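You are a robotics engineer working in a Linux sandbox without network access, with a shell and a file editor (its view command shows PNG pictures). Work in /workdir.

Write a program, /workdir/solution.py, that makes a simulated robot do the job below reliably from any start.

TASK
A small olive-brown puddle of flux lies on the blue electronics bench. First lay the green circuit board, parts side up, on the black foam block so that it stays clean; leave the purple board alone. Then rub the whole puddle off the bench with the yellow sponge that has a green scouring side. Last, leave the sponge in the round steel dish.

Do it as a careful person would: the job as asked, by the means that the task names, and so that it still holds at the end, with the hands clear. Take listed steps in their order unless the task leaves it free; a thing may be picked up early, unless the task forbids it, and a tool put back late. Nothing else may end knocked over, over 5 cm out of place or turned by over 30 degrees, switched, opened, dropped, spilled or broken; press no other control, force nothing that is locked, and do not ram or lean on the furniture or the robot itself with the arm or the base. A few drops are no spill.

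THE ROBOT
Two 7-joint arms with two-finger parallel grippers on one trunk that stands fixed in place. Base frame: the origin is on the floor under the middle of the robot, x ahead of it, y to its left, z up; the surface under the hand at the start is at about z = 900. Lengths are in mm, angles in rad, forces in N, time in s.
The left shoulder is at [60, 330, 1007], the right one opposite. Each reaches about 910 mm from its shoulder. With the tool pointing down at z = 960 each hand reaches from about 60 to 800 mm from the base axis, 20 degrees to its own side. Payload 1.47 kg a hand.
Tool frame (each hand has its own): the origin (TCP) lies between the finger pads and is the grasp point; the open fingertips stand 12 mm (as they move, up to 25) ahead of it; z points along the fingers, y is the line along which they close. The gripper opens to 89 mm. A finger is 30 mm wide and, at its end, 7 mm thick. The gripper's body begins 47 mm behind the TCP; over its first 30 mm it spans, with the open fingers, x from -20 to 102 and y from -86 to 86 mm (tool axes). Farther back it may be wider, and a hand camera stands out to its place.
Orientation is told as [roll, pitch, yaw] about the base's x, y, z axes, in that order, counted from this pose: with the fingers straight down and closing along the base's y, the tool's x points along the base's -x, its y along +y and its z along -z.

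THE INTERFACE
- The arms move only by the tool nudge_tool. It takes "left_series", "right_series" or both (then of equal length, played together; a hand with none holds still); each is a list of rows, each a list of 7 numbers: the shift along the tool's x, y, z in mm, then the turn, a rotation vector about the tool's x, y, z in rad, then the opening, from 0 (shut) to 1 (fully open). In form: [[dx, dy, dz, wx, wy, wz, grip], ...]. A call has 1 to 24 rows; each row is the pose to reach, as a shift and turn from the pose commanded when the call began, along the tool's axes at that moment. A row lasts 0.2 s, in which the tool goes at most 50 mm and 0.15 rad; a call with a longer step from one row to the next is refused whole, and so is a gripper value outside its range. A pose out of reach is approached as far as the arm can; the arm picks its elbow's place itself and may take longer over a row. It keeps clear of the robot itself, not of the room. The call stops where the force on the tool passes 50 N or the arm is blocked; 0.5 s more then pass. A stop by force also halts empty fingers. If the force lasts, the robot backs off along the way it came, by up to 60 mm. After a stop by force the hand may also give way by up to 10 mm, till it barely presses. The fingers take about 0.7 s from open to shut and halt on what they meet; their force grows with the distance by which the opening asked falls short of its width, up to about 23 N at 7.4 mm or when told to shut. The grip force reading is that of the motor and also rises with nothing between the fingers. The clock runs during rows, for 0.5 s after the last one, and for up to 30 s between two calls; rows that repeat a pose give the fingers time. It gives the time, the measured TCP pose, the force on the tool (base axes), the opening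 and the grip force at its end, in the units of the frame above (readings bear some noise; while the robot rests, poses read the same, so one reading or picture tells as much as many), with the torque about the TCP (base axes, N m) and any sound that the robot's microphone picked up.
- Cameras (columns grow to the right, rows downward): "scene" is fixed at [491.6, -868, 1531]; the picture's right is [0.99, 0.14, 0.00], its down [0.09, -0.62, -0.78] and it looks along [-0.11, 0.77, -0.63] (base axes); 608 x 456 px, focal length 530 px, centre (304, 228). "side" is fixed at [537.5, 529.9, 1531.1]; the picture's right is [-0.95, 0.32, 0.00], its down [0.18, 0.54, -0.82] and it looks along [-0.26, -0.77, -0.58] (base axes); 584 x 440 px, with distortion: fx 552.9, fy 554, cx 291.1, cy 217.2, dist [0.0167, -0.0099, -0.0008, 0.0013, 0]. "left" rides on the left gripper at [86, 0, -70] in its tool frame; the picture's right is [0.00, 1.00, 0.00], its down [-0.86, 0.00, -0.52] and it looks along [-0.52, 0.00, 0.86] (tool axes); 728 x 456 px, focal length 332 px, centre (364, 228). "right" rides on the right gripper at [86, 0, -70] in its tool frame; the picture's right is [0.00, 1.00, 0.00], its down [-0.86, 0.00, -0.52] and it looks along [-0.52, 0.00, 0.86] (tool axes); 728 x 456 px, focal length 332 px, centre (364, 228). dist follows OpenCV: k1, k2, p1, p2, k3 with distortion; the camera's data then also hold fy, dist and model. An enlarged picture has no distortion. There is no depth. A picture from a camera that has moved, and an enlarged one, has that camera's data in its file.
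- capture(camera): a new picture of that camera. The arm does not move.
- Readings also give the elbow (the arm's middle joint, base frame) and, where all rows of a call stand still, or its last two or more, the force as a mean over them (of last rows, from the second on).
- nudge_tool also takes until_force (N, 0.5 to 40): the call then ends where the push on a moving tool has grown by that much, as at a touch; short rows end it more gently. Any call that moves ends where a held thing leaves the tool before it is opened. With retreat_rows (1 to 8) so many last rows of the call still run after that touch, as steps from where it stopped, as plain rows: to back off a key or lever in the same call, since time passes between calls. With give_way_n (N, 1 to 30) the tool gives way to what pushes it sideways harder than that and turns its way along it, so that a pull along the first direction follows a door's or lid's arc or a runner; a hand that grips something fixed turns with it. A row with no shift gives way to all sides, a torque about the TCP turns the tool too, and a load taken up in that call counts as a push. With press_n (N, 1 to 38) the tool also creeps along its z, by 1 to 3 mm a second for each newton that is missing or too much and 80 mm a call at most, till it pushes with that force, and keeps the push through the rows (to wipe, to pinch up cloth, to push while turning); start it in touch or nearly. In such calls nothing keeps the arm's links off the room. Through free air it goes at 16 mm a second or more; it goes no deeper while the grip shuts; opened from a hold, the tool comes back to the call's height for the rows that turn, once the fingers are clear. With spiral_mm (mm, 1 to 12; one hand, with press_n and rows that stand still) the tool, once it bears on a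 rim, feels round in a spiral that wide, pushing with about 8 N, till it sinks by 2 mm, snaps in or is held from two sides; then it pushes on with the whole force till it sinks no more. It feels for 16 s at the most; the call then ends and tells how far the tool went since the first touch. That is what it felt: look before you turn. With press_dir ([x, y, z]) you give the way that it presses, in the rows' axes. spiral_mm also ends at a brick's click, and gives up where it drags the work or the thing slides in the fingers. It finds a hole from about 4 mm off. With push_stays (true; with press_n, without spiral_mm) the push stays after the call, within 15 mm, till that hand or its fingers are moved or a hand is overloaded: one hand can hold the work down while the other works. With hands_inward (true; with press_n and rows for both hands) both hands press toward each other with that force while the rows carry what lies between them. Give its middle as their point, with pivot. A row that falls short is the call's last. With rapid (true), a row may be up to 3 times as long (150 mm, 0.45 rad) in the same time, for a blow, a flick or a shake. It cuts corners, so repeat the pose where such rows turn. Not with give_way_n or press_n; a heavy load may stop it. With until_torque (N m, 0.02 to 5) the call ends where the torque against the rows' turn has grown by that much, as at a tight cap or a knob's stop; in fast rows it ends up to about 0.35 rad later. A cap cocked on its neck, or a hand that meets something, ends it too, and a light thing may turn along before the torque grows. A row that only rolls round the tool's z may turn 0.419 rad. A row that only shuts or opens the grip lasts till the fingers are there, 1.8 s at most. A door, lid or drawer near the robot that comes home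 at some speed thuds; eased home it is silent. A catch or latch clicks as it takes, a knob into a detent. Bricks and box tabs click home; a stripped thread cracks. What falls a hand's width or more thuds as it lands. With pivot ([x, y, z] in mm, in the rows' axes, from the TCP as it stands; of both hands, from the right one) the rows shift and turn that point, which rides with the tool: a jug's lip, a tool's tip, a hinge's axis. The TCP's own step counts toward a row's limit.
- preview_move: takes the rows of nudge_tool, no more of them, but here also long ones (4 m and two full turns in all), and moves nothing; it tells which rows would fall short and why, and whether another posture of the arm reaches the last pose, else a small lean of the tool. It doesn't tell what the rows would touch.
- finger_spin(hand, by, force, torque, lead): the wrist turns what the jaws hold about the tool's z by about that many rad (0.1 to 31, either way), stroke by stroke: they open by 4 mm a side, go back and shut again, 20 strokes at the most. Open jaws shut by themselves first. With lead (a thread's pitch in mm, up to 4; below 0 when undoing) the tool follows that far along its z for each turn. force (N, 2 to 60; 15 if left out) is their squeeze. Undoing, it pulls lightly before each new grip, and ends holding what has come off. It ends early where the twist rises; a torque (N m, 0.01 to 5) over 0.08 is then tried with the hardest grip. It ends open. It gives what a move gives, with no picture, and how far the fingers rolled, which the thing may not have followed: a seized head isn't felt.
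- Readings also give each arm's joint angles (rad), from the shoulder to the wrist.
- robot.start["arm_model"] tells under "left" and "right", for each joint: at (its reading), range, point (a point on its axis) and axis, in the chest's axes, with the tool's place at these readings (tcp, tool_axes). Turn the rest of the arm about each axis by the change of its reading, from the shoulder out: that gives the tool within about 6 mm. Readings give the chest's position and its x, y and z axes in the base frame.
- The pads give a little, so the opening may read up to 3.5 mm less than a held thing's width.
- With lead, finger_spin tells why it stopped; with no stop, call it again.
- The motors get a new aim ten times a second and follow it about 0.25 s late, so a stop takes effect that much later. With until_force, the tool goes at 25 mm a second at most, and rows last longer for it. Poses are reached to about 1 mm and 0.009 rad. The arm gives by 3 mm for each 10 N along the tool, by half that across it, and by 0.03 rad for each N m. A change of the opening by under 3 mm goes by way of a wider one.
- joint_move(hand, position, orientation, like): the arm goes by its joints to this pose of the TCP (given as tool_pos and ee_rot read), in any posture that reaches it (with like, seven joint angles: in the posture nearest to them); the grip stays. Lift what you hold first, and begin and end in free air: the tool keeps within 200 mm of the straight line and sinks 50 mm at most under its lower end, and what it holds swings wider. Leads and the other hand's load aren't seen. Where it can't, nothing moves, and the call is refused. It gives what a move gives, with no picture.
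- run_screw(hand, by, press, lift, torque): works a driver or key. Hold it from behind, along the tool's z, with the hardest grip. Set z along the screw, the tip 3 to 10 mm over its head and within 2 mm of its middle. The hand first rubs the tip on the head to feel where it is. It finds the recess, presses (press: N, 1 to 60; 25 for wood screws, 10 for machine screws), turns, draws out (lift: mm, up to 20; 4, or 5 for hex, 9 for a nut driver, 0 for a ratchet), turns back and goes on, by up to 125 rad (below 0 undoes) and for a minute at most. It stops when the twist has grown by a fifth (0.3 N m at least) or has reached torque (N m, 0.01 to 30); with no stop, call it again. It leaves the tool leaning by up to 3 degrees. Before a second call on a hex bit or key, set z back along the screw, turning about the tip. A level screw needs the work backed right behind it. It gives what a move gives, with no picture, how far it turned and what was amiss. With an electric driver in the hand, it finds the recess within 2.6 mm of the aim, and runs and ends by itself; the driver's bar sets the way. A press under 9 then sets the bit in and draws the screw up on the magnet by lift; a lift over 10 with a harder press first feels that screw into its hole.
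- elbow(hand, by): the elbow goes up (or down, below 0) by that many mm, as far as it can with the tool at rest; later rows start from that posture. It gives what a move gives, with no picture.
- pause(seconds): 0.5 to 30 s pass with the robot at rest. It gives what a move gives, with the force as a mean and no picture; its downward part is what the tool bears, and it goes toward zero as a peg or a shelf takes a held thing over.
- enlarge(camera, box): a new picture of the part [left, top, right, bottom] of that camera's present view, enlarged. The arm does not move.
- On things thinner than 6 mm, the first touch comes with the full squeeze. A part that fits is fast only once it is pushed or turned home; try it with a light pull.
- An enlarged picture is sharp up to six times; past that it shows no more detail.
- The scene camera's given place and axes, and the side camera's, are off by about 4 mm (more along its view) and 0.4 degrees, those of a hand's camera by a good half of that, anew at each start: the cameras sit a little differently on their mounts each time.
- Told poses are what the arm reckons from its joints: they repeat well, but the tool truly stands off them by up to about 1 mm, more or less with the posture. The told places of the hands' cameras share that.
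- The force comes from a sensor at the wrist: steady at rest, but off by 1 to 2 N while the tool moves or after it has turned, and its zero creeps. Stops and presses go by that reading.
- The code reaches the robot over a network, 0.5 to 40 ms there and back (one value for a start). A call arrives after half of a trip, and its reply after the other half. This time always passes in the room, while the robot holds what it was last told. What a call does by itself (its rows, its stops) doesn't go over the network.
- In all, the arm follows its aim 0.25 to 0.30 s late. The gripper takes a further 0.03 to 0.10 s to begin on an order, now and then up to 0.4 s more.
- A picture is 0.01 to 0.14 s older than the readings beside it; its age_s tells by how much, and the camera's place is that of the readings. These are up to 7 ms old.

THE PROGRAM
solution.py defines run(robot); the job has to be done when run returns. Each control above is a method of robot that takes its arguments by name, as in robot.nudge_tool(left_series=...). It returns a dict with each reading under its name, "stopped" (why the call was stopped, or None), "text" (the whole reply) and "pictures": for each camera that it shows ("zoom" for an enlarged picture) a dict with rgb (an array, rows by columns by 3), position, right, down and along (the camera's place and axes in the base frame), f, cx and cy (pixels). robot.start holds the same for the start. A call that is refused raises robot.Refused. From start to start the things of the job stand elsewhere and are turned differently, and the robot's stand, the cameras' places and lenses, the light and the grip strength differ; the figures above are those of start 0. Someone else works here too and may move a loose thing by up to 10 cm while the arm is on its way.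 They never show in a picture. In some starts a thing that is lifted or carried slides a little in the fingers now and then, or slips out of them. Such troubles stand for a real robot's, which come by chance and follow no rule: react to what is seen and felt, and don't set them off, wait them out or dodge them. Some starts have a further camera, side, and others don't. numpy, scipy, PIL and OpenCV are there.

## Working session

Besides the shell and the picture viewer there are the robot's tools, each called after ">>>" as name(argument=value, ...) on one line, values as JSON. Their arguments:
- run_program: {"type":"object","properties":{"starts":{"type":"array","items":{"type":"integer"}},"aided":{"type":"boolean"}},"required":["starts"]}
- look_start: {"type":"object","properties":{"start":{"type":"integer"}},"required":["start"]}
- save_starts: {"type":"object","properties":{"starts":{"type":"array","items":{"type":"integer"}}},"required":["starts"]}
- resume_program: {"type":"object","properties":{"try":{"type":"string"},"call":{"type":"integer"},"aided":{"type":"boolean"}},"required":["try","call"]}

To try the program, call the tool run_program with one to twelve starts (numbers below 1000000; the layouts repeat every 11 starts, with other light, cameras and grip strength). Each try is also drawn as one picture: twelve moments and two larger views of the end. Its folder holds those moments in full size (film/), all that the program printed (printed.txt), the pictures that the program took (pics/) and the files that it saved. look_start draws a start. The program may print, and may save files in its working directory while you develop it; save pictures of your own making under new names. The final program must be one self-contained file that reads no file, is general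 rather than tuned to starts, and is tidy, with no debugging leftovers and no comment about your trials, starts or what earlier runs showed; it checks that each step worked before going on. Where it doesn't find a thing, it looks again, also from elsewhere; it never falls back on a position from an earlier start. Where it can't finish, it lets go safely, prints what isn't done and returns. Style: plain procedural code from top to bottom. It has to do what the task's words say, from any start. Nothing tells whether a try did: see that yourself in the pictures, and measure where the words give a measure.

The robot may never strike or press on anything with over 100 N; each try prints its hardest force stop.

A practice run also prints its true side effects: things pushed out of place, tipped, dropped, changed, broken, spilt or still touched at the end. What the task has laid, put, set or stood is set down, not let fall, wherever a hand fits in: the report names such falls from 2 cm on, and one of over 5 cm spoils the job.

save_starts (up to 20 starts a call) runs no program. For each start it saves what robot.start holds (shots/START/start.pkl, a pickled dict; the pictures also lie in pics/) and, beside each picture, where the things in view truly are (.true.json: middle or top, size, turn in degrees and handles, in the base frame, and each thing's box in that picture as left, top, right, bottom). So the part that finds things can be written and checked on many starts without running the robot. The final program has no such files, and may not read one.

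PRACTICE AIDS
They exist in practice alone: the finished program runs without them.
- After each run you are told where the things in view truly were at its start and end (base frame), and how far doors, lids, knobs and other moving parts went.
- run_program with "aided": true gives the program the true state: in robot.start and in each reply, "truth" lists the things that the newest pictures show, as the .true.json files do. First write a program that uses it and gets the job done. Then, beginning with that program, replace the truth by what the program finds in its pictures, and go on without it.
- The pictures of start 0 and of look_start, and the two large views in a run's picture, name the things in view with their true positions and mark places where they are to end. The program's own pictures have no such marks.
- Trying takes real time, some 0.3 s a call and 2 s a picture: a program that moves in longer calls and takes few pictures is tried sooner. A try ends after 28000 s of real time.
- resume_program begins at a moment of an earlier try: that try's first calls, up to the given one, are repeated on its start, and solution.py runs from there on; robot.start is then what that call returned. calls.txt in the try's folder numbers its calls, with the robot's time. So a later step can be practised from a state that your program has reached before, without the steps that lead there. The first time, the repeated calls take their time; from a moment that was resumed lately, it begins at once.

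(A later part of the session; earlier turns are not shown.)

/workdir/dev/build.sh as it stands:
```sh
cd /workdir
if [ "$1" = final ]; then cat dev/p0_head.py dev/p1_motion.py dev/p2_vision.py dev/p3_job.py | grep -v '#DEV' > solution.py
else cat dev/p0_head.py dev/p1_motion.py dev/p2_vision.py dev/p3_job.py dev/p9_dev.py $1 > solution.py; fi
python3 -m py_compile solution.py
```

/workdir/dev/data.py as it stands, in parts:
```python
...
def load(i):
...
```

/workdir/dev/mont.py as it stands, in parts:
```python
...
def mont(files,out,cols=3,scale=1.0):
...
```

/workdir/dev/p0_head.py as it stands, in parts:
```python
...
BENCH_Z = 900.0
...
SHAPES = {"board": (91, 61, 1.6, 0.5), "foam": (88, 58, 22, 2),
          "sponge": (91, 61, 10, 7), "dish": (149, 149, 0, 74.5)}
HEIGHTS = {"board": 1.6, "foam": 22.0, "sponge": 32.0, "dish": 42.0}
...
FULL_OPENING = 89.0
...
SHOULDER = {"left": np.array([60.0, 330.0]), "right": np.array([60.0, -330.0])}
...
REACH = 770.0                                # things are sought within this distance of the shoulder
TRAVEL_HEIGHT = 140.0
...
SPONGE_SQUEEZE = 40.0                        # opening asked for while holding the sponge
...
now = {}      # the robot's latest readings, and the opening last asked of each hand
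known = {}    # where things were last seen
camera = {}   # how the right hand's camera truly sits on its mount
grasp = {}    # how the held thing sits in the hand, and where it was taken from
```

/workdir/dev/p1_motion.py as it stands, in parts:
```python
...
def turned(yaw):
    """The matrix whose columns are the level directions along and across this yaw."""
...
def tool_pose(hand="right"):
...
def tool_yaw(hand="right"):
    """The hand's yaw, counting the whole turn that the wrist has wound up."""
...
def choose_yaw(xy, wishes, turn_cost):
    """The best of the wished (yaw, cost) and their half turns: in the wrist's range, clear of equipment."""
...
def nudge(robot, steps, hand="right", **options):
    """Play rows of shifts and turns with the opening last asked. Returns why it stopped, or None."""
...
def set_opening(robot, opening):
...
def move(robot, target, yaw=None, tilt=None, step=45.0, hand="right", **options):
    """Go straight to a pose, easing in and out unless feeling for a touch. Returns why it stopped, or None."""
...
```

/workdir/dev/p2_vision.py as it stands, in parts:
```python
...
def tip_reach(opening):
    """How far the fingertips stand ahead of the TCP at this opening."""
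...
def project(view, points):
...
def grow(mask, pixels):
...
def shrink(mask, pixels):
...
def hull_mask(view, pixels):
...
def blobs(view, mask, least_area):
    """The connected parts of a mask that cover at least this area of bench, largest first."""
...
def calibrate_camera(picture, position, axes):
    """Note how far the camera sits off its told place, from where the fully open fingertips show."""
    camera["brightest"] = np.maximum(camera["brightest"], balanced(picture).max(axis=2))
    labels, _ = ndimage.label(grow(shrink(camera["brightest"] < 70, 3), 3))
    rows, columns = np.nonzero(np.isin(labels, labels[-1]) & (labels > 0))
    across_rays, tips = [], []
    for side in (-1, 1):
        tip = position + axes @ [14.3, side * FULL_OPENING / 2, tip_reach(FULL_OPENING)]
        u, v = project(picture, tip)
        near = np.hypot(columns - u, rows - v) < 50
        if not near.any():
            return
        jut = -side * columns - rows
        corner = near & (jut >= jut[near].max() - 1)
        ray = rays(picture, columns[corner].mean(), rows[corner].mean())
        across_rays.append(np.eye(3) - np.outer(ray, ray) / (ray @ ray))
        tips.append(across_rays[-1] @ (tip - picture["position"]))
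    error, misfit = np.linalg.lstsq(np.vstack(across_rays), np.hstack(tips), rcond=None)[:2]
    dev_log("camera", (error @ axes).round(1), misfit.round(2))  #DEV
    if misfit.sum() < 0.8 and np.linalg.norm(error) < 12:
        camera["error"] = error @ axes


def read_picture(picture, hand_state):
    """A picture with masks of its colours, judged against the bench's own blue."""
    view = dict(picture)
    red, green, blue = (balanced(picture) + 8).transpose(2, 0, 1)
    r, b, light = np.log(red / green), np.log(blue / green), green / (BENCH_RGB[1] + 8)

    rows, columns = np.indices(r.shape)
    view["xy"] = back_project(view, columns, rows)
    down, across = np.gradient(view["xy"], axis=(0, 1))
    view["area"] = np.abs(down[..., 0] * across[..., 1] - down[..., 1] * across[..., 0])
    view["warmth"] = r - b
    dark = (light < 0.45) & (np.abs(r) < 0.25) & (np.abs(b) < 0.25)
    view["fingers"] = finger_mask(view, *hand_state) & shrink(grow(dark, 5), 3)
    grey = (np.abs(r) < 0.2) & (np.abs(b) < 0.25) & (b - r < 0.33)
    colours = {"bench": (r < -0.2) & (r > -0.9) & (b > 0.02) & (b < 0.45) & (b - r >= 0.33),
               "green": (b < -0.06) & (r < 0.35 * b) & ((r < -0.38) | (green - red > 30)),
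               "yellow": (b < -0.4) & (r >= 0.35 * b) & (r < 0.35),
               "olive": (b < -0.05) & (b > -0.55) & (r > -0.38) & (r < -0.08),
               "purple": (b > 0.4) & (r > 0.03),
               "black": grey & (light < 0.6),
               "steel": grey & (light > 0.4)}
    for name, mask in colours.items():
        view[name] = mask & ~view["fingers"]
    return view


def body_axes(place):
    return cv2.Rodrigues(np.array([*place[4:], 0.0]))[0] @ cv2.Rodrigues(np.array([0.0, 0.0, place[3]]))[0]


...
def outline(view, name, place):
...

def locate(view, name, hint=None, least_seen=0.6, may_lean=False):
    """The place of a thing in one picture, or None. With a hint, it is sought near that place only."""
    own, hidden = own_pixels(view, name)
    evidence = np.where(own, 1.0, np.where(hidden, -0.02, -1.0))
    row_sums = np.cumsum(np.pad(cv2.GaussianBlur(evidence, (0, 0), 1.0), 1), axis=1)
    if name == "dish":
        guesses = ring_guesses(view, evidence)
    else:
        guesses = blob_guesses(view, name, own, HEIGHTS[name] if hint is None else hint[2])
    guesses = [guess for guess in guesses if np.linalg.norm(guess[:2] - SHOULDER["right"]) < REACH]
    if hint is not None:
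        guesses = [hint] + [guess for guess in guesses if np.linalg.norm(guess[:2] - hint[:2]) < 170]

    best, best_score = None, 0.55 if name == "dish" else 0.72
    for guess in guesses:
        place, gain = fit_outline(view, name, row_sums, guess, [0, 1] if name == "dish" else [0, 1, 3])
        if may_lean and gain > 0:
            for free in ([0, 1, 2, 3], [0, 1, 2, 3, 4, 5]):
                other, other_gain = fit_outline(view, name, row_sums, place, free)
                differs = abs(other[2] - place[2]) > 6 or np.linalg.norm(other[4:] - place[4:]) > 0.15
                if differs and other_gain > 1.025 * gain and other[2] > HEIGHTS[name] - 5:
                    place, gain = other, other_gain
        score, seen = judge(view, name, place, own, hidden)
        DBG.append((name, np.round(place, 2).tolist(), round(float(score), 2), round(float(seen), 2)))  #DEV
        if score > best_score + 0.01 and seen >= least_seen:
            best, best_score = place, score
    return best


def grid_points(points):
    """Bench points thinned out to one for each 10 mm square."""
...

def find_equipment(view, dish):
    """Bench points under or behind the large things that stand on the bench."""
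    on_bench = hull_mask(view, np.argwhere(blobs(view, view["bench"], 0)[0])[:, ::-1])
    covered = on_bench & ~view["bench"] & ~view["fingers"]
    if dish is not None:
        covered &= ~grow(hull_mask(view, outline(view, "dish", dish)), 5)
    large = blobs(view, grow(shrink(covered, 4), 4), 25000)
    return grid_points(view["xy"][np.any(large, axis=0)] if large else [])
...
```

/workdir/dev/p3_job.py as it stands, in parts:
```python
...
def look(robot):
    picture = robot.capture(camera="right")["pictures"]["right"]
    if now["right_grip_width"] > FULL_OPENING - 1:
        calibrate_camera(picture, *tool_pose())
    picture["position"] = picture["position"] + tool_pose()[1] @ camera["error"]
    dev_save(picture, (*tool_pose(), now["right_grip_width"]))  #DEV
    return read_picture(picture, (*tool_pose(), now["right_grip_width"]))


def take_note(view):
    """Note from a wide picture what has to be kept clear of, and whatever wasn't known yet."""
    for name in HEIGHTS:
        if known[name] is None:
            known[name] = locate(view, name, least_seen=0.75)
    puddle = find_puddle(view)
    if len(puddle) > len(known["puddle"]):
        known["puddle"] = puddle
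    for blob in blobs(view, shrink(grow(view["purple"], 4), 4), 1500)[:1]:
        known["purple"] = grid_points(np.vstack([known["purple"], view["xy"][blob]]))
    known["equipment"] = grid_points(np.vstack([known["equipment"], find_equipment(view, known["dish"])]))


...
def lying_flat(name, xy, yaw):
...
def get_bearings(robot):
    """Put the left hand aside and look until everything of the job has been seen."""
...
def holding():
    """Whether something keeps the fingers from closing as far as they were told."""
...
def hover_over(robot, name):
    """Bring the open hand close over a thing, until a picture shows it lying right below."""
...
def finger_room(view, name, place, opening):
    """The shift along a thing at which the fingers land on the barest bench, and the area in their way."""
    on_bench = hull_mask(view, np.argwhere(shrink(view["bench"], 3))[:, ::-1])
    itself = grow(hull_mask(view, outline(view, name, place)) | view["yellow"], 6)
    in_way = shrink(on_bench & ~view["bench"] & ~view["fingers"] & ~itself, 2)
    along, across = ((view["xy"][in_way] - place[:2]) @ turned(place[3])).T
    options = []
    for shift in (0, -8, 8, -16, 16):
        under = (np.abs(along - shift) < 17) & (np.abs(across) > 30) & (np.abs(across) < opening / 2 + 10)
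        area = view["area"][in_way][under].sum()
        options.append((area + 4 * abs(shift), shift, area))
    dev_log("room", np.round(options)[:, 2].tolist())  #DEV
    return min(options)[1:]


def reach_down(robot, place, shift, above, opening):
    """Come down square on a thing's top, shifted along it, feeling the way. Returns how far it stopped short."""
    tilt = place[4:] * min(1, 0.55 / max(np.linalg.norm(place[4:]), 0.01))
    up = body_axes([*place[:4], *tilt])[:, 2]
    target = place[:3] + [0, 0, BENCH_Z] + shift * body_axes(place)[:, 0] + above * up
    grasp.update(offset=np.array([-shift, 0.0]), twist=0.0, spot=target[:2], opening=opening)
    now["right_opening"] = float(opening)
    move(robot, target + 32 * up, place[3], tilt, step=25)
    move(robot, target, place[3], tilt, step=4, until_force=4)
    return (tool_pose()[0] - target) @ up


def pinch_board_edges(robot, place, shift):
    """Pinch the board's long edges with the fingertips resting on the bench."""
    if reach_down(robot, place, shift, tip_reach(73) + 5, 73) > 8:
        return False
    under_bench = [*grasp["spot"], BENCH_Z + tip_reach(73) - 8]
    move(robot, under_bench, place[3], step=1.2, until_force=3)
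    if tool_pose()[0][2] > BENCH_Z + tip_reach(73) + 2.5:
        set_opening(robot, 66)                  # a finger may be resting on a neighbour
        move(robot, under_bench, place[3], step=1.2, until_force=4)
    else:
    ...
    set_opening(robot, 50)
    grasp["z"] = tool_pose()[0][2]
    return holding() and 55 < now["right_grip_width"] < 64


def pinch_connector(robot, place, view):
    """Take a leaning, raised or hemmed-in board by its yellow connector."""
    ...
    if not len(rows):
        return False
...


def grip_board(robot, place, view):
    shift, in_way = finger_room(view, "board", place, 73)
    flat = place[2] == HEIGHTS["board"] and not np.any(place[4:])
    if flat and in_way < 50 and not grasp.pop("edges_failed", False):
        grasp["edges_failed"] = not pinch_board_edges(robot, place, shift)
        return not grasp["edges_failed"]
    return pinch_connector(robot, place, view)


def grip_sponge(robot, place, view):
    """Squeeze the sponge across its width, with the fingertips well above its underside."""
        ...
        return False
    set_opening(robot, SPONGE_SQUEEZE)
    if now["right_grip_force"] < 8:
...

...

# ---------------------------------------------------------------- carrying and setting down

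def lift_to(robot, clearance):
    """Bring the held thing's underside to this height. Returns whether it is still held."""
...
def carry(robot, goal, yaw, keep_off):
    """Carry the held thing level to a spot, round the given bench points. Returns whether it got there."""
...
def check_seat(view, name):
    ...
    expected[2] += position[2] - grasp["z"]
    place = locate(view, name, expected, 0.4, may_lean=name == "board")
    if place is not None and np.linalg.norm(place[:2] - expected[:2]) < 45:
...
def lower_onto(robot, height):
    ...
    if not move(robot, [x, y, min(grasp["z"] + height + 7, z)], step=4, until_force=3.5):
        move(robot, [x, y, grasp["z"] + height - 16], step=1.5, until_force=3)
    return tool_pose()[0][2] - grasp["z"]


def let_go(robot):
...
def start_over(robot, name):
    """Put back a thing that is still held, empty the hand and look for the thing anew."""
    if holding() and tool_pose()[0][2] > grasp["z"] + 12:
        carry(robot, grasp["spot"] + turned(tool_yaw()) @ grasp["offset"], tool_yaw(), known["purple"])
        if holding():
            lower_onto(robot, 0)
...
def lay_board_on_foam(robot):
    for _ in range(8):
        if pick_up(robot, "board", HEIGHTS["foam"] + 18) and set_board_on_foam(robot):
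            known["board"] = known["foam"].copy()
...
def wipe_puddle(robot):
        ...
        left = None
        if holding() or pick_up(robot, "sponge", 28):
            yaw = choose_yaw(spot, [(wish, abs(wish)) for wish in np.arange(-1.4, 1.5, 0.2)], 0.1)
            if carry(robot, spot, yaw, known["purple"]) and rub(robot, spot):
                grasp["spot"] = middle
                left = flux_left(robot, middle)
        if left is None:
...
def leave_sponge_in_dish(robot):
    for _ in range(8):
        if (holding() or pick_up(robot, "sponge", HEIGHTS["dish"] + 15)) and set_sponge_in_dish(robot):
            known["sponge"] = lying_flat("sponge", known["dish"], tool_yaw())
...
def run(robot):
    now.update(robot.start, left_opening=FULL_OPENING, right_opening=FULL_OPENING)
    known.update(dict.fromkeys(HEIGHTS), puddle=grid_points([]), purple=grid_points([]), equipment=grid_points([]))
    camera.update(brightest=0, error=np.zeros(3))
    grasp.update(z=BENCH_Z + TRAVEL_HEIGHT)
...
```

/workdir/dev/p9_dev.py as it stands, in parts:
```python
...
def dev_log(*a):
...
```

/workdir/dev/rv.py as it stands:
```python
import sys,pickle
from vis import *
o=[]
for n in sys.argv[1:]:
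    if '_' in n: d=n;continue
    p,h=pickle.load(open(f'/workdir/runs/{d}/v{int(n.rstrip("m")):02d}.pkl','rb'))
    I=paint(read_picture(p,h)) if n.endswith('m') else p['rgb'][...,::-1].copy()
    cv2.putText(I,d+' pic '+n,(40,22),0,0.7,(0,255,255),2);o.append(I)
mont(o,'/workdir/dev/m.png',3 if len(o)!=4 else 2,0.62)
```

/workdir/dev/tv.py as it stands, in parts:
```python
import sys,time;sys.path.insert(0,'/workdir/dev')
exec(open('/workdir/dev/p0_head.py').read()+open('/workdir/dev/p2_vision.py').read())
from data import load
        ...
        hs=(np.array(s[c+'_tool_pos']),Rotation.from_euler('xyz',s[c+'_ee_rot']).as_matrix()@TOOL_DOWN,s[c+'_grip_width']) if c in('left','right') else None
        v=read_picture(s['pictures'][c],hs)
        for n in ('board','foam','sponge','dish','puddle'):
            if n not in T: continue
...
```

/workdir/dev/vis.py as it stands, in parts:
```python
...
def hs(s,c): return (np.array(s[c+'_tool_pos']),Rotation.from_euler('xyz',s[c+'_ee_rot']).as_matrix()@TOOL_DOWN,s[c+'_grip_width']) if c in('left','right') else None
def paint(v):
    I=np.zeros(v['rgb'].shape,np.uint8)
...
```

View /workdir/dev/m.png

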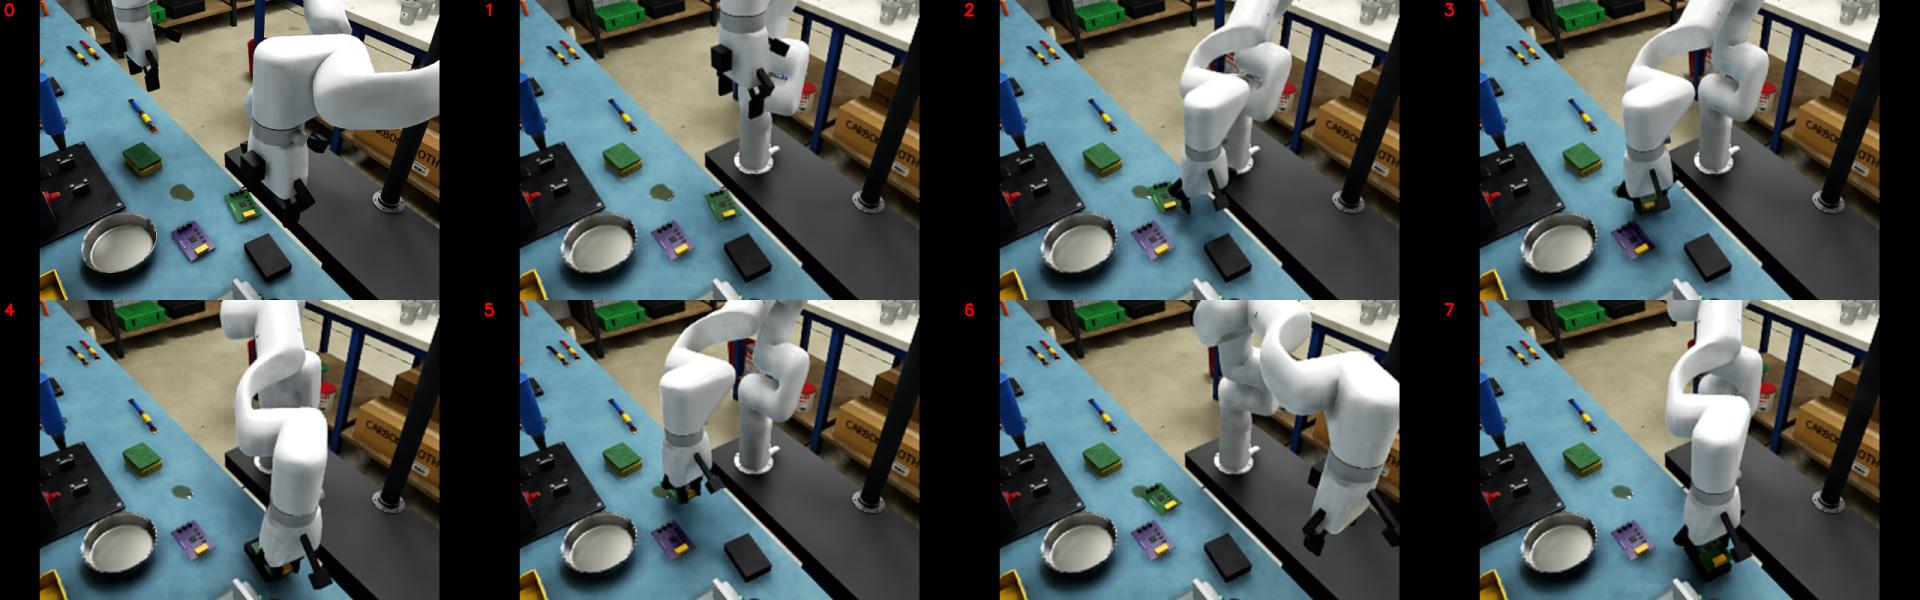

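```bash
cd /workdir && cat > dev/ed.py <<'E'
def edit(p,*pairs):
    p='/workdir/dev/'+p;s=open(p).read()
    for a,b in zip(pairs[::2],pairs[1::2]):
        if isinstance(a,tuple): i=s.index(a[0]);j=s.index(a[1],i);s=s[:i]+b+s[j:]
        else:
            assert s.count(a)==1,(s.count(a),a);s=s.replace(a,b)
    open(p,'w').write(s)
E
cd dev; python3 - <<'E'
from ed import edit
edit('p2_vision.py',
'''        jut = -side * columns - rows
''','''        near &= rows < rows[near].min() + 12
        jut = -side * columns - rows
''',
'''    dark = (light < 0.45) & (np.abs(r) < 0.25) & (np.abs(b) < 0.25)
''','''    dark = (light < 0.45) & (np.abs(r) < 0.25) & (np.abs(b) < 0.25) | (light < 0.35) & (b > 0)
''',
'''def body_axes(place):''','''def note_bench(view):
    """Widen the bench's known outline by the part of it that a picture shows."""
    for blob in blobs(view, shrink(view["bench"], 3), 5000)[:1]:
        points = np.vstack([known["bench"], view["xy"][blob]])
        known["bench"] = cv2.convexHull(points.astype(np.float32))[:, 0]


def on_bench(xy, margin):
    """Whether points lie at least this far inside the bench's known outline."""
    edges = np.roll(known["bench"], -1, axis=0) - known["bench"]
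    inward = edges[:, ::-1] * [-1, 1] / np.linalg.norm(edges, axis=1)[:, None]
    return np.all(xy @ inward.T - (known["bench"] * inward).sum(axis=1) >= margin, axis=-1)


def body_axes(place):''',
('''    guesses = [guess for guess in guesses if np.linalg.norm(guess[:2] - SHOULDER''','''        place, gain = fit_outline'''),
'''    guesses = [guess for guess in guesses if plausible(guess, hint)]

    best, best_score = None, 0.55 if name == "dish" else 0.72
    for guess in guesses if hint is None else [hint, *guesses]:
''',
'''seen >= least_seen:''','''seen >= least_seen and plausible(place, hint):''',
'''def locate(view,''','''def plausible(place, hint):
    xy = np.array(place[:2])
    near_hint = hint is None or np.linalg.norm(xy - hint[:2]) < 150
    return near_hint and on_bench(xy, 0) and np.linalg.norm(xy - SHOULDER["right"]) < REACH


def locate(view,''',
('''    on_bench = hull_mask(view, np.argwhere(blobs''','''    if dish is not None:'''),
'''    covered = on_bench(view["xy"], 8) & ~view["bench"] & ~view["fingers"]
''')
edit('p3_job.py',
'''    return read_picture(picture, (*tool_pose(), now["right_grip_width"]))
''','''    view = read_picture(picture, (*tool_pose(), now["right_grip_width"]))
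    note_bench(view)
    return view
''',
'''            known[name] = locate(view, name, least_seen=0.75)''','''            known[name] = rest[name] = locate(view, name, least_seen=0.75)''',
'''    on_bench = hull_mask(view, np.argwhere(shrink(view["bench"], 3))[:, ::-1])
''','',
'shrink(on_bench & ~view','shrink(on_bench(view["xy"], 8) & ~view',
'twist=0.0, spot=target[:2], opening','twist=0.0, opening',
('def pinch_board_edges(','def pinch_connector('),
'''def still_lies_at(robot, name, place):
    seen = locate(look(robot), name, place, 0.3)
    return seen is not None and np.linalg.norm(seen[:2] - place[:2]) < 9


def pinch_board_edges(robot, place, shift):
    """Pinch the board's long edges with the fingertips resting on the bench."""
    if reach_down(robot, place, shift, tip_reach(73) + 5, 73) > 8 or not still_lies_at(robot, "board", place):
        return False
    under_bench = [*tool_pose()[0][:2], BENCH_Z + tip_reach(73) - 8]
    move(robot, under_bench, place[3], step=1.2, until_force=3)
    if tool_pose()[0][2] > BENCH_Z + tip_reach(73) + 2.5:
        set_opening(robot, 66)                  # a finger may be resting on a neighbour
        move(robot, under_bench, place[3], step=1.2, until_force=4)
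    else:
        nudge(robot, [[0, 0, -1.5, 0, 0, 0]])   # the fingertips advance as they close
    set_opening(robot, 50)
    grasp["z"] = tool_pose()[0][2]
    grasp["edges_missed"] = not (holding() and 55 < now["right_grip_width"] < 64)
    return not grasp["edges_missed"]


''',
'''    if flat and in_way < 50 and not grasp.pop("edges_failed", False):
        grasp["edges_failed"] = not pinch_board_edges(robot, place, shift)
        return not grasp["edges_failed"]
    return pinch_connector(robot, place, view)
''','''    if flat and in_way < 50 and not grasp.pop("edges_missed", False):
        return pinch_board_edges(robot, place, shift) and lift_to(robot, HEIGHTS["foam"] + 16)
    return pinch_connector(robot, place, view) and lift_to(robot, HEIGHTS["foam"] + 26)
''',
'''def grip_board(robot, place, view):
''','''def pick_up_board(robot):
    """Grasp the board and lift it clear of the foam's top. Returns whether it came along."""
    place, view = hover_over(robot, "board")
''',
('def grip_sponge(','    set_opening(robot, SPONGE_SQUEEZE)'),
'''def pick_up_sponge(robot, clearance):
    """Squeeze the sponge across its width, well above its underside, and lift that to this height."""
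    place, view = hover_over(robot, "sponge")
    shift, _ = finger_room(view, "sponge", place, 76)
    short = reach_down(robot, place, shift, -1, 76)
    if short > 10 or not still_lies_at(robot, "sponge", place):
        return False
''',
('''    return holding()


def pick_up(robot, name''','# ---------------------------------------------------------------- carrying'),
'''    if np.linalg.norm(place[:2] - known["dish"][:2]) < 135:
        clearance = HEIGHTS["dish"] + 20
    return holding() and lift_to(robot, clearance)


''',
'pick_up(robot, "board", HEIGHTS["foam"] + 18)','pick_up_board(robot)',
'pick_up(robot, "sponge", 28)','pick_up_sponge(robot, 30)',
'pick_up(robot, "sponge", HEIGHTS["dish"] + 15)','pick_up_sponge(robot, HEIGHTS["dish"] + 15)',
'place = locate(view, name, expected, 0.4,','place = locate(view, name, expected, 0.65,',
'''        move(robot, [x, y, grasp["z"] + height - 16], step=1.5, until_force=3)
    return''','''        move(robot, [x, y, grasp["z"] + height - 16], step=1.5, until_force=3)
    elif now["right_wrist_force"][2] < 1.5:
        move(robot, [x, y, grasp["z"] + height - 16], step=2, until_force=4)
    return''',
'''    """Put back a thing that is still held, empty the hand and look for the thing anew."""''',
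'''    """Put a thing that is still held down on its free spot, empty the hand and look for the thing anew."""''',
'''        carry(robot, grasp["spot"] + turned(tool_yaw()) @ grasp["offset"], tool_yaw(), known["purple"])
''','''        yaw = choose_yaw(rest[name], [(rest[name][3] - grasp["twist"], 0)], 0.1)
        carry(robot, rest[name][:2], yaw, np.vstack([known["puddle"], known["purple"]]))
''',
'''                grasp["spot"] = middle
''','''                rest["sponge"] = lying_flat("sponge", middle, yaw)
''',
'''    known.update(dict.fromkeys(HEIGHTS), puddle=grid_points([]), purple=grid_points([]), equipment=grid_points([]))
''','''    known.update(dict.fromkeys(HEIGHTS))
    known.update(dict.fromkeys(["bench", "puddle", "purple", "equipment"], grid_points([])))
''')
edit('p0_head.py','grasp = {}    # how the held thing sits in the hand, and where it was taken from','rest = {}     # for each thing, a free spot where it can be put down\ngrasp = {}    # how the held thing sits in the hand')
edit('tv.py',"        v=read_picture(s['pictures'][c],hs)\n","        v=read_picture(s['pictures'][c],hs);known['bench']=grid_points([]);note_bench(v)\n")
edit('vis.py',"def paint(v):","known['bench']=np.array([[0,-2000],[2000,-2000],[2000,2000],[0,2000.]])\ndev_log=print\ndef paint(v):")
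E
cd ..; export OMP_NUM_THREADS=1; (python3 dev/tv.py left,right 0 20 > /tmp/a.txt & python3 dev/tv.py left,right 20 40 > /tmp/b.txt; wait; cat /tmp/a.txt /tmp/b.txt | grep -E 'BAD|MISS'| cut -c1-120)
cd dev; python3 - <<'E'
import pickle,glob
from vis import *
o=[]
for d in sorted(glob.glob('/workdir/runs/0[01][890]_*'))[4:16]:
    known['bench']=grid_points([]);p,h=pickle.load(open(d+'/v01.pkl','rb'));v=read_picture(p,h);note_bench(v)
    t=time.time();eq=find_equipment(v,locate(v,'dish'));t=time.time()-t
    I=p['rgb'][...,::-1].copy();b1=known['bench']
    for q in project(v,np.insert(eq,2,900,1)): cv2.circle(I,(int(q[0]),int(q[1])),2,(0,0,255),-1)
    for f in sorted(glob.glob(d+'/v*.pkl'))[1:10]: note_bench(read_picture(*pickle.load(open(f,'rb'))))
    for b,c in ((b1,(0,255,255)),(known['bench'],(0,255,0))): cv2.polylines(I,[project(v,np.insert(b,2,900,1)).round().astype(np.int32)],1,c,2)
    o.append(I)
print(len(b1),len(known['bench']),t)
mont(o,'/workdir/dev/m.png',4,0.55)
E
```

```text
BAD 10 left board [15.1 -1.9  5.8] 0.55 [310.14 -65.89   1.6    3.15   0.     0.  ]
MISS 12 right dish 0.9 []
BAD 20 right sponge [19.1  0.7  1.5] 0.56 [ 3.0811e+02 -4.0133e+02  3.2000e+01  9.0000e-02  0.0000e+00  0.0000e+00]
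BAD 23 right sponge [ 7.5 -6.8 -0.2] 1.03 [ 452.49 -492.84   32.      1.88    0.      0.  ]
BAD 25 left sponge [  3.5 -11.7  -0.7] 1.04 [ 465.55 -403.72   32.      1.68    0.      0.  ]
MISS 31 left puddle 1.0 []
BAD 34 right board [-0.7  4.  12.5] 0.83 [ 311.32 -103.03    1.6     0.79    0.      0.  ]
23 30 0.16597366333007812
```

View /workdir/dev/m.png

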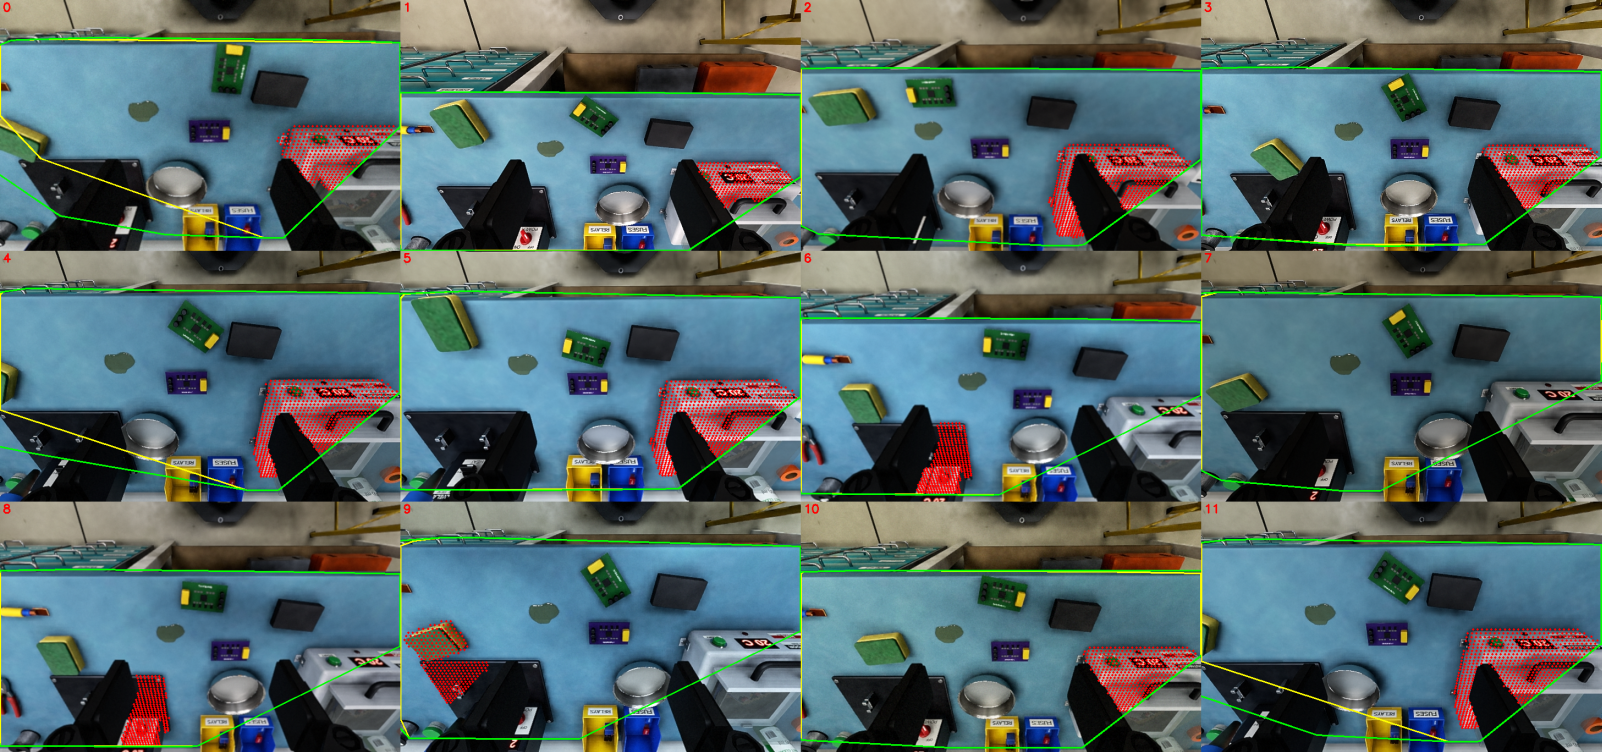

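```bash
cd /workdir/dev; export OMP_NUM_THREADS=1; python3 - <<'E'
from ed import edit
edit('p2_vision.py',
'''that a picture shows."""
    for blob in blobs(view, shrink(view["bench"], 3), 5000)[:1]:
        points = np.vstack([known["bench"], view["xy"][blob]])
''','''that a picture shows, and all behind that."""
    for blob in blobs(view, shrink(view["bench"], 3), 5000)[:1]:
        points = np.vstack([known["bench"], view["xy"][blob]])
        points = np.vstack([points, points * [0, 1] + [SHOULDER["right"][0] + REACH, 0]])
''',
('def find_equipment(','    large = blobs'),
'''def find_equipment(view):
    """Bench points under or behind the large things that stand on the bench."""
    covered = on_bench(view["xy"], 8) & ~view["bench"] & ~view["fingers"] & ~grow(view["yellow"], 3)
    covered &= np.linalg.norm(view["xy"] - SHOULDER["right"], axis=2) < REACH + 150
    for name in SHAPES:
        if known[name] is not None:
            covered &= ~grow(hull_mask(view, outline(view, name, known[name])), 8)
''','4), 25000)','4), 15000)')
edit('p3_job.py','find_equipment(view, known["dish"])','find_equipment(view)')
E
cat > t9.py <<'E'
import pickle,glob
from vis import *
o=[]
for d in sorted(glob.glob('/workdir/runs/0[01][890]_*'))[4:16]:
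    known['bench']=grid_points([]);p,h=pickle.load(open(d+'/v01.pkl','rb'));v=read_picture(p,h);note_bench(v)
    for n in SHAPES: known[n]=locate(v,n)
    eq=find_equipment(v)
    I=p['rgb'][...,::-1].copy();b1=known['bench']
    for q in project(v,np.insert(eq,2,900,1)): cv2.circle(I,(int(q[0]),int(q[1])),2,(0,0,255),-1)
    cv2.polylines(I,[project(v,np.insert(b1,2,900,1)).round().astype(np.int32)],1,(0,255,0),2)
    o.append(I)
mont(o,'/workdir/dev/m.png',4,0.45)
E
python3 t9.py
```

```text
(no output)
```

View /workdir/dev/m.png

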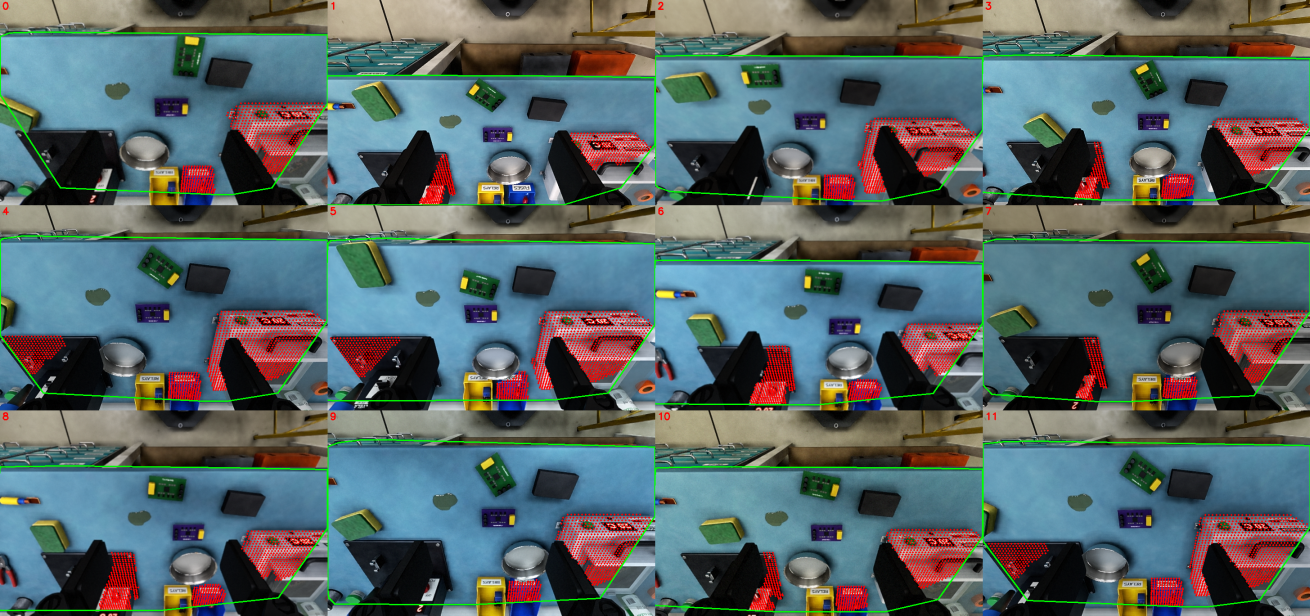

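```bash
cd /workdir; cat > dev/x_common.py <<'E'

def dev_init(robot):
    now.update(robot.start, left_opening=FULL_OPENING, right_opening=FULL_OPENING)
    known.update(dict.fromkeys(HEIGHTS))
    known.update(dict.fromkeys(["bench", "puddle", "purple", "equipment"], grid_points([])))
    camera.update(brightest=0, error=np.zeros(3))
    grasp.update(z=BENCH_Z + TRAVEL_HEIGHT)
    cap = robot.capture
    class R:
        def __getattr__(self, k): return getattr(robot, k)
        def capture(self, **k):
            r = cap(**k)
            for t in r.get('truth') or []:
                if t['name'] in WATCH and not (t['name'].startswith('unsold') and len(known['purple']) and np.linalg.norm(known['purple'].mean(0) - t['centre'][:2]) < 12 and t['centre'][2] == 909):
                    dev_log('    TRUE', t['name'][:10], t['centre'], t.get('yaw', ''), t.get('tilt', ''))
            return r
    return R()
DROP = []
_carry = carry
def carry(robot, goal, yaw, keep_off):
    if DROP:
        dist, dyaw, side = DROP.pop()
        d = tool_pose()[0][:2] - goal; d /= np.linalg.norm(d)
        _carry(robot, goal + d * dist + side * np.array([-d[1], d[0]]), yaw + dyaw, keep_off)
        o = now['right_opening']; set_opening(robot, grasp['opening']); dev_log('DROPPED', dist, dyaw, side); print('dropped', dist, dyaw, side)
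        nudge(robot, [np.zeros(6)] * 2); set_opening(robot, o)
    return _carry(robot, goal, yaw, keep_off)
E
cat dev/x_common.py > dev/x.py; cat >> dev/x.py <<'E'
WATCH = ('sponge',)
def run(robot):
    robot = dev_init(robot)
    get_bearings(robot)
    S = [(88, 0, 0), (72, 0, 0), (45, 0, 0)] if known['dish'][1] > -120 else [(22, 0, 0), (80, 0.9, 0), (58, 0.9, 0)]
    for sc in S:
        try:
            for _ in range(3):
                if pick_up_sponge(robot, 57): break
                start_over(robot, 'sponge')
            m = known['puddle'].mean(0)
            carry(robot, m, choose_yaw(m, [(w, abs(w)) for w in np.arange(-1.4, 1.5, 0.2)], 0.1), known['purple'])
            DROP.append(sc)
            leave_sponge_in_dish(robot); print('ok', sc); dev_log('OK')
        except RuntimeError as e:
            print('FAILED', sc, e); return
E
bash dev/build.sh dev/x.py
```

```text
(no output)
```

>>> run_program(starts=[7,3], aided=true)

```text
start 7: the program ran to its end; ended at 126 s after 98 calls; force stops 0; side effects: none; picture: runs/011_start7/film.png
truly, at the start (base frame, mm): unsoldered circuit board middle [350.0, -112.0, 909.0], turned -152.0 degrees; antistatic foam block middle [380.0, 30.0, 911.0]; sponge middle [502.0, -415.0, 916.0]; parts dish top [620.0, -100.0, 914.0], turned 90.0 degrees; reflow plate start key middle [465.0, 115.0, 955.0], slid to -0.0 (shut 0.0, open 4.0); unsoldered circuit board middle [480.0, -100.0, 909.0], turned 90.0 degrees; reflow plate lid middle [569.0, 200.0, 1020.0], turned to -0.0 degrees (shut 0.0, open 95.0); steel parts dish middle [620.0, -100.0, 921.0], turned 90.0 degrees; blue battery link shrink sleeve middle [372.0, -560.0, 909.0], slid to -0.0 (shut 0.0, open 40.0); strip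 fuse middle [795.0, 32.0, 908.0], turned 179.0 degrees
truly, at the end (base frame, mm): unsoldered circuit board middle [350.0, -112.0, 909.0], turned -152.0 degrees; antistatic foam block middle [380.0, 30.0, 911.0]; sponge middle [577.0, -126.0, 951.0]; parts dish top [620.0, -100.0, 914.0], turned 90.0 degrees; steel parts dish middle [620.0, -100.0, 921.0], turned 90.0 degrees; unsoldered circuit board middle [480.0, -100.0, 909.0], turned 90.0 degrees; hot air stand power switch middle [693.0, -330.0, 970.0], turned to 0.0 degrees (shut 0.0, open 90.0); bin of relays middle [820.0, -120.0, 937.0], turned -90.0 degrees; reflow plate start key middle [465.0, 115.0, 955.0], slid to -0.0 (shut 0.0, open 4.0); relay middle [839.0, -92.0, 916.0], turned -179.0 degrees; strip fuse middle [795.0, 32.0, 908.0], turned 179.0 degrees; bin of fuses middle [820.0, 0.0, 937.0], turned -90.0 degrees; hot air stand heat dial middle [693.0, -410.0, 975.0], turned to 0.0 degrees (shut 0.0, open 180.0); reflow plate lid middle [569.0, 200.0, 1020.0], turned to -0.0 degrees (shut 0.0, open 95.0); relay middle [877.0, -94.0, 916.0], turned 176.0 degrees; strip fuse middle [863.0, 31.0, 908.0], turned 178.0 degrees
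truly, parts that move: reflow plate start key slides from 0 (shut) to 4 (open) mm: -0 at the start, -0 to -0 on the way, -0 at the end; reflow plate lid turns from 0 (shut) to 95 (open) degrees: -0 at the start, -0 to -0 on the way, -0 at the end; blue battery link shrink sleeve slides from 0 (shut) to 40 (open) mm: -0 at the start, -0 to -0 on the way, -0 at the end; hot air stand heat dial turns from 0 (shut) to 180 (open) degrees: 0 at the start, 0 to 0 on the way, 0 at the end; hot air stand power switch turns from 0 (shut) to 90 (open) degrees: 0 at the start, 0 to 0 on the way, 0 at the end; drivers drawer slides from 0 (shut) to 396 (open) mm: 0 at the start, 0 to 0 on the way, 0 at the end
dropped 88 0 0
The sponge didn't get into the dish; looking for it again.
The sponge didn't get into the dish; looking for it again.
The sponge didn't get into the dish; looking for it again.
The sponge didn't get into the dish; looking for it again.
The sponge didn't get into the dish; looking for it again.
The sponge didn't get into the dish; looking for it again.
The sponge didn't get into the dish; looking for it again.
The sponge didn't get into the dish; looking for it again.
FAILED (88, 0, 0) the sponge wouldn't stay in the hand or in the dish

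start 3: the program ran to its end; ended at 181 s after 119 calls; force stops 0; side effects: sponge tipped; picture: runs/011_start3/film.png
truly, at the start (base frame, mm): unsoldered circuit board middle [335.0, -119.0, 909.0], turned 77.0 degrees; antistatic foam block middle [380.0, 30.0, 911.0]; sponge middle [462.0, -392.0, 916.0]; parts dish top [614.0, -160.0, 914.0], turned -83.0 degrees; reflow plate start key middle [465.0, 115.0, 955.0], slid to -0.0 (shut 0.0, open 4.0); unsoldered circuit board middle [480.0, -100.0, 909.0], turned 90.0 degrees; blue battery link shrink sleeve middle [372.0, -560.0, 909.0], slid to -0.0 (shut 0.0, open 40.0); reflow plate lid middle [569.0, 200.0, 1020.0], turned to -0.0 degrees (shut 0.0, open 95.0); crimped battery link middle [370.0, -600.0, 908.0], turned 87.0 degrees; hot air stand heat dial middle [693.0, -410.0, 975.0], turned to 0.0 degrees (shut 0.0, open 180.0); steel parts dish middle [614.0, -160.0, 921.0], turned -83.0 degrees; hot air stand power switch middle [693.0, -330.0, 970.0], turned to 0.0 degrees (shut 0.0, open 90.0)
truly, at the end (base frame, mm): unsoldered circuit board middle [335.0, -119.0, 909.0], turned 77.0 degrees; antistatic foam block middle [380.0, 30.0, 911.0]; sponge middle [598.0, -167.0, 947.0]; parts dish top [614.0, -160.0, 914.0], turned -83.0 degrees; crimped battery link middle [370.0, -600.0, 908.0], turned 87.0 degrees; blue battery link shrink sleeve middle [372.0, -560.0, 909.0], slid to -0.0 (shut 0.0, open 40.0); calculator middle [510.0, 470.0, 910.0], turned -100.0 degrees; reflow plate lid middle [569.0, 200.0, 1020.0], turned to -0.0 degrees (shut 0.0, open 95.0); label printer print key middle [560.0, 680.0, 1035.0], slid to -0.0 (shut 0.0, open 4.0); lug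 crimper ram middle [590.0, -920.0, 1069.0], slid to -0.0 (shut 0.0, open 57.0); reflow plate start key middle [465.0, 115.0, 955.0], slid to -0.0 (shut 0.0, open 4.0)
truly, parts that move: reflow plate start key slides from 0 (shut) to 4 (open) mm: -0 at the start, -0 to -0 on the way, -0 at the end; blue battery link shrink sleeve slides from 0 (shut) to 40 (open) mm: -0 at the start, -0 to -0 on the way, -0 at the end; reflow plate lid turns from 0 (shut) to 95 (open) degrees: -0 at the start, -0 to -0 on the way, -0 at the end; hot air stand heat dial turns from 0 (shut) to 180 (open) degrees: 0 at the start, 0 to 0 on the way, 0 at the end; hot air stand power switch turns from 0 (shut) to 90 (open) degrees: 0 at the start, 0 to 0 on the way, 0 at the end; label printer print key slides from 0 (shut) to 4 (open) mm: -0 at the start, -0 to -0 on the way, -0 at the end; lug crimper ram slides from 0 (shut) to 57 (open) mm: -0 at the start, -0 to -0 on the way, -0 at the end
dropped 22 0 0
The sponge didn't get into the dish; looking for it again.
ok (22, 0, 0)
dropped 80 0.9 0
The sponge didn't get into the dish; looking for it again.
ok (80, 0.9, 0)
dropped 58 0.9 0
The sponge didn't get into the dish; looking for it again.
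FAILED (58, 0.9, 0) the sponge is nowhere to be seen
```

```bash
cd /workdir; grep -v ^camera runs/011_start7/log.txt | sed -n '/DROPPED/,$p' | head -36 | cut -c1-105; echo; grep -v ^camera runs/011_start3/log.txt | sed -n '/DROPPED 80/,$p' | grep -vE '^#|locate dish' | head -42 | cut -c1-105
```

```text
DROPPED 88 0 0
#21 r 34.2 [547, -154] 992.7 -5.42 F [0, -1, -1] w 76.0 0 q 2.7 
#22 r 35.7 [547, -154] 993.0 -5.42 F [-1, -1, 0] w 40.7 2 q 2.7 
#23 r 37.5 [616, -99] 992.7 -5.42 F [0, 0, -1] w 40.0 0 q 2.8 
#24 r 39.0 [616, -99] 992.3 -5.42 F [0, 0, -1] w 76.0 0 q 2.8 
#25 r 40.2 [616, -99] 1022.2 -5.42 F [0, -1, -1] w 76.0 0 q 2.8 
#26 r 41.5 [616, -100] 1060.8 -5.42 F [-1, 0, -1] w 76.0 0 q 2.8 
#27 r 43.1 [616, -99] 1059.4 -5.42 F [-1, 0, -1] w 88.8 0 q 2.8 
    TRUE sponge [577.0, -126.0, 951.0]  
picture 4
  locate sponge [585, -123, 67, -5.73, -0.31, 0.51] [(0.99, 1.01), (0.86, 1.01)]
  locate dish [620, -101, 42, 0.0, 0.0, 0.0] [(0.98, 0.48)]
#29 r 45.2 [585, -123] 1047.1 -5.73 F [0, 0, 0] w 88.8 0 q 3.0 
    TRUE sponge [577.0, -126.0, 951.0]  
picture 5
  locate sponge [584, -122, 64, -5.73, -0.31, 0.52] [(0.97, 1.02), (0.85, 1.02)]
room [0.0, 0.0, 0.0, 0.0, 0.0]
#31 r 47.6 [593, -116] 1006.8 -5.73 F [0, -1, 0] w 76.0 0 q 3.0 
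#32 r 48.6 [592, -116] 1007.6 -5.73 F [-1, -1, 0] w 76.0 0 q 3.0 
fell short [597.59, -113.23, 990.34, -5.73, -0.28, 0.47]
#33 r 50.1 [588, -119] 991.7 -5.73 F [0, 0, 0] w 76.0 0 q 3.0 4 
fell short [583.23, -121.81, 963.06, -5.73, -0.28, 0.47]
#34 r 51.3 [588, -119] 991.4 -5.73 F [0, 0, 0] w 76.0 0 q 3.0 
#35 r 52.0 [588, -119] 992.8 -5.73 F [0, 0, 0] w 76.0 0 q 3.0 
#36 r 53.8 [587, -119] 1060.2 -5.74 F [1, 1, 0] w 76.0 0 q 3.0 
#37 r 55.4 [588, -118] 1060.7 -5.74 F [0, 1, 0] w 88.8 0 q 3.0 
    TRUE sponge [577.0, -126.0, 951.0]  
picture 6
  locate sponge [583, -122, 65, -5.74, -0.31, 0.52] [(0.98, 1.01), (0.83, 1.02)]
  locate dish [619, -100, 42, 0.0, 0.0, 0.0] [(0.98, 0.53)]
#39 r 57.2 [583, -122] 1045.9 -5.73 F [0, 1, 0] w 88.8 0 q 3.0 
    TRUE sponge [577.0, -126.0, 951.0]  
picture 7
  locate sponge [584, -122, 64, 0.54, -0.31, 0.52] [(0.97, 1.01), (0.86, 1.02)]
room [0.0, 0.0, 0.0, 0.0, 0.0]
#41 r 59.6 [593, -117] 1006.3 -5.73 F [0, 0, 0] w 76.0 0 q 3.0 

DROPPED 80 0.9 0
    TRUE sponge [565.0, -170.0, 952.0]  
picture 11
  locate sponge [573, -168, 63, 0.57, -0.11, 0.53] [(0.98, 1.01)]
    TRUE sponge [565.0, -170.0, 952.0]  
picture 12
  locate sponge [574, -166, 66, 0.59, -0.16, 0.5] [(0.99, 1.01)]
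room [182.0, 217.0, 140.0, 297.0, 92.0]
    TRUE sponge [565.0, -170.0, 952.0]  
picture 13
  locate sponge [573, -168, 66, -2.55, -0.16, 0.5] [(0.9, 1.0), (0.46, 0.96)]
    TRUE sponge [612.0, -159.0, 973.0]  
picture 14
  locate sponge [614, -158, 92, -2.41, 0.0, 0.0] [(0.89, 0.88), (0.89, 0.87)]
    TRUE sponge [612.0, -160.0, 930.0]  
picture 15
  locate sponge [614, -158, 46, -2.45, 0.0, 0.0] [(0.99, 1.01)]
OK
    TRUE sponge [612.0, -160.0, 930.0]  
picture 16
  locate sponge [611, -161, 47, -2.45, 0.0, 0.0] [(0.97, 1.01)]
room [72.0, 79.0, 67.0, 127.0, 64.0]
    TRUE sponge [612.0, -160.0, 930.0]  
picture 17
  locate sponge [611, -161, 47, -5.6, 0.0, 0.0] [(0.94, 1.0), (0.54, 0.82)]
DROPPED 58 0.9 0
    TRUE sponge [598.0, -167.0, 947.0]  
picture 18
  locate sponge None [(0.0, 0.0)]
    TRUE sponge [598.0, -167.0, 947.0]  
picture 19
  locate sponge None [(0.0, 1.02), (0.0, 0.7)]
    TRUE sponge [598.0, -167.0, 947.0]  
picture 20
  locate sponge None [(0.0, 1.04), (0.0, 1.02)]
    TRUE sponge [598.0, -167.0, 947.0]  
picture 21
  locate sponge None [(0.0, 1.03)]
    TRUE sponge [598.0, -167.0, 947.0]  
picture 22
  locate sponge None [(0.0, 1.02)]
    TRUE sponge [598.0, -167.0, 947.0]  
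```

```bash
cd /workdir/dev; OMP_NUM_THREADS=1 python3 rv.py 011_start7 5 011_start3 12 14 18 18m 19
```

```text
(no output)
```

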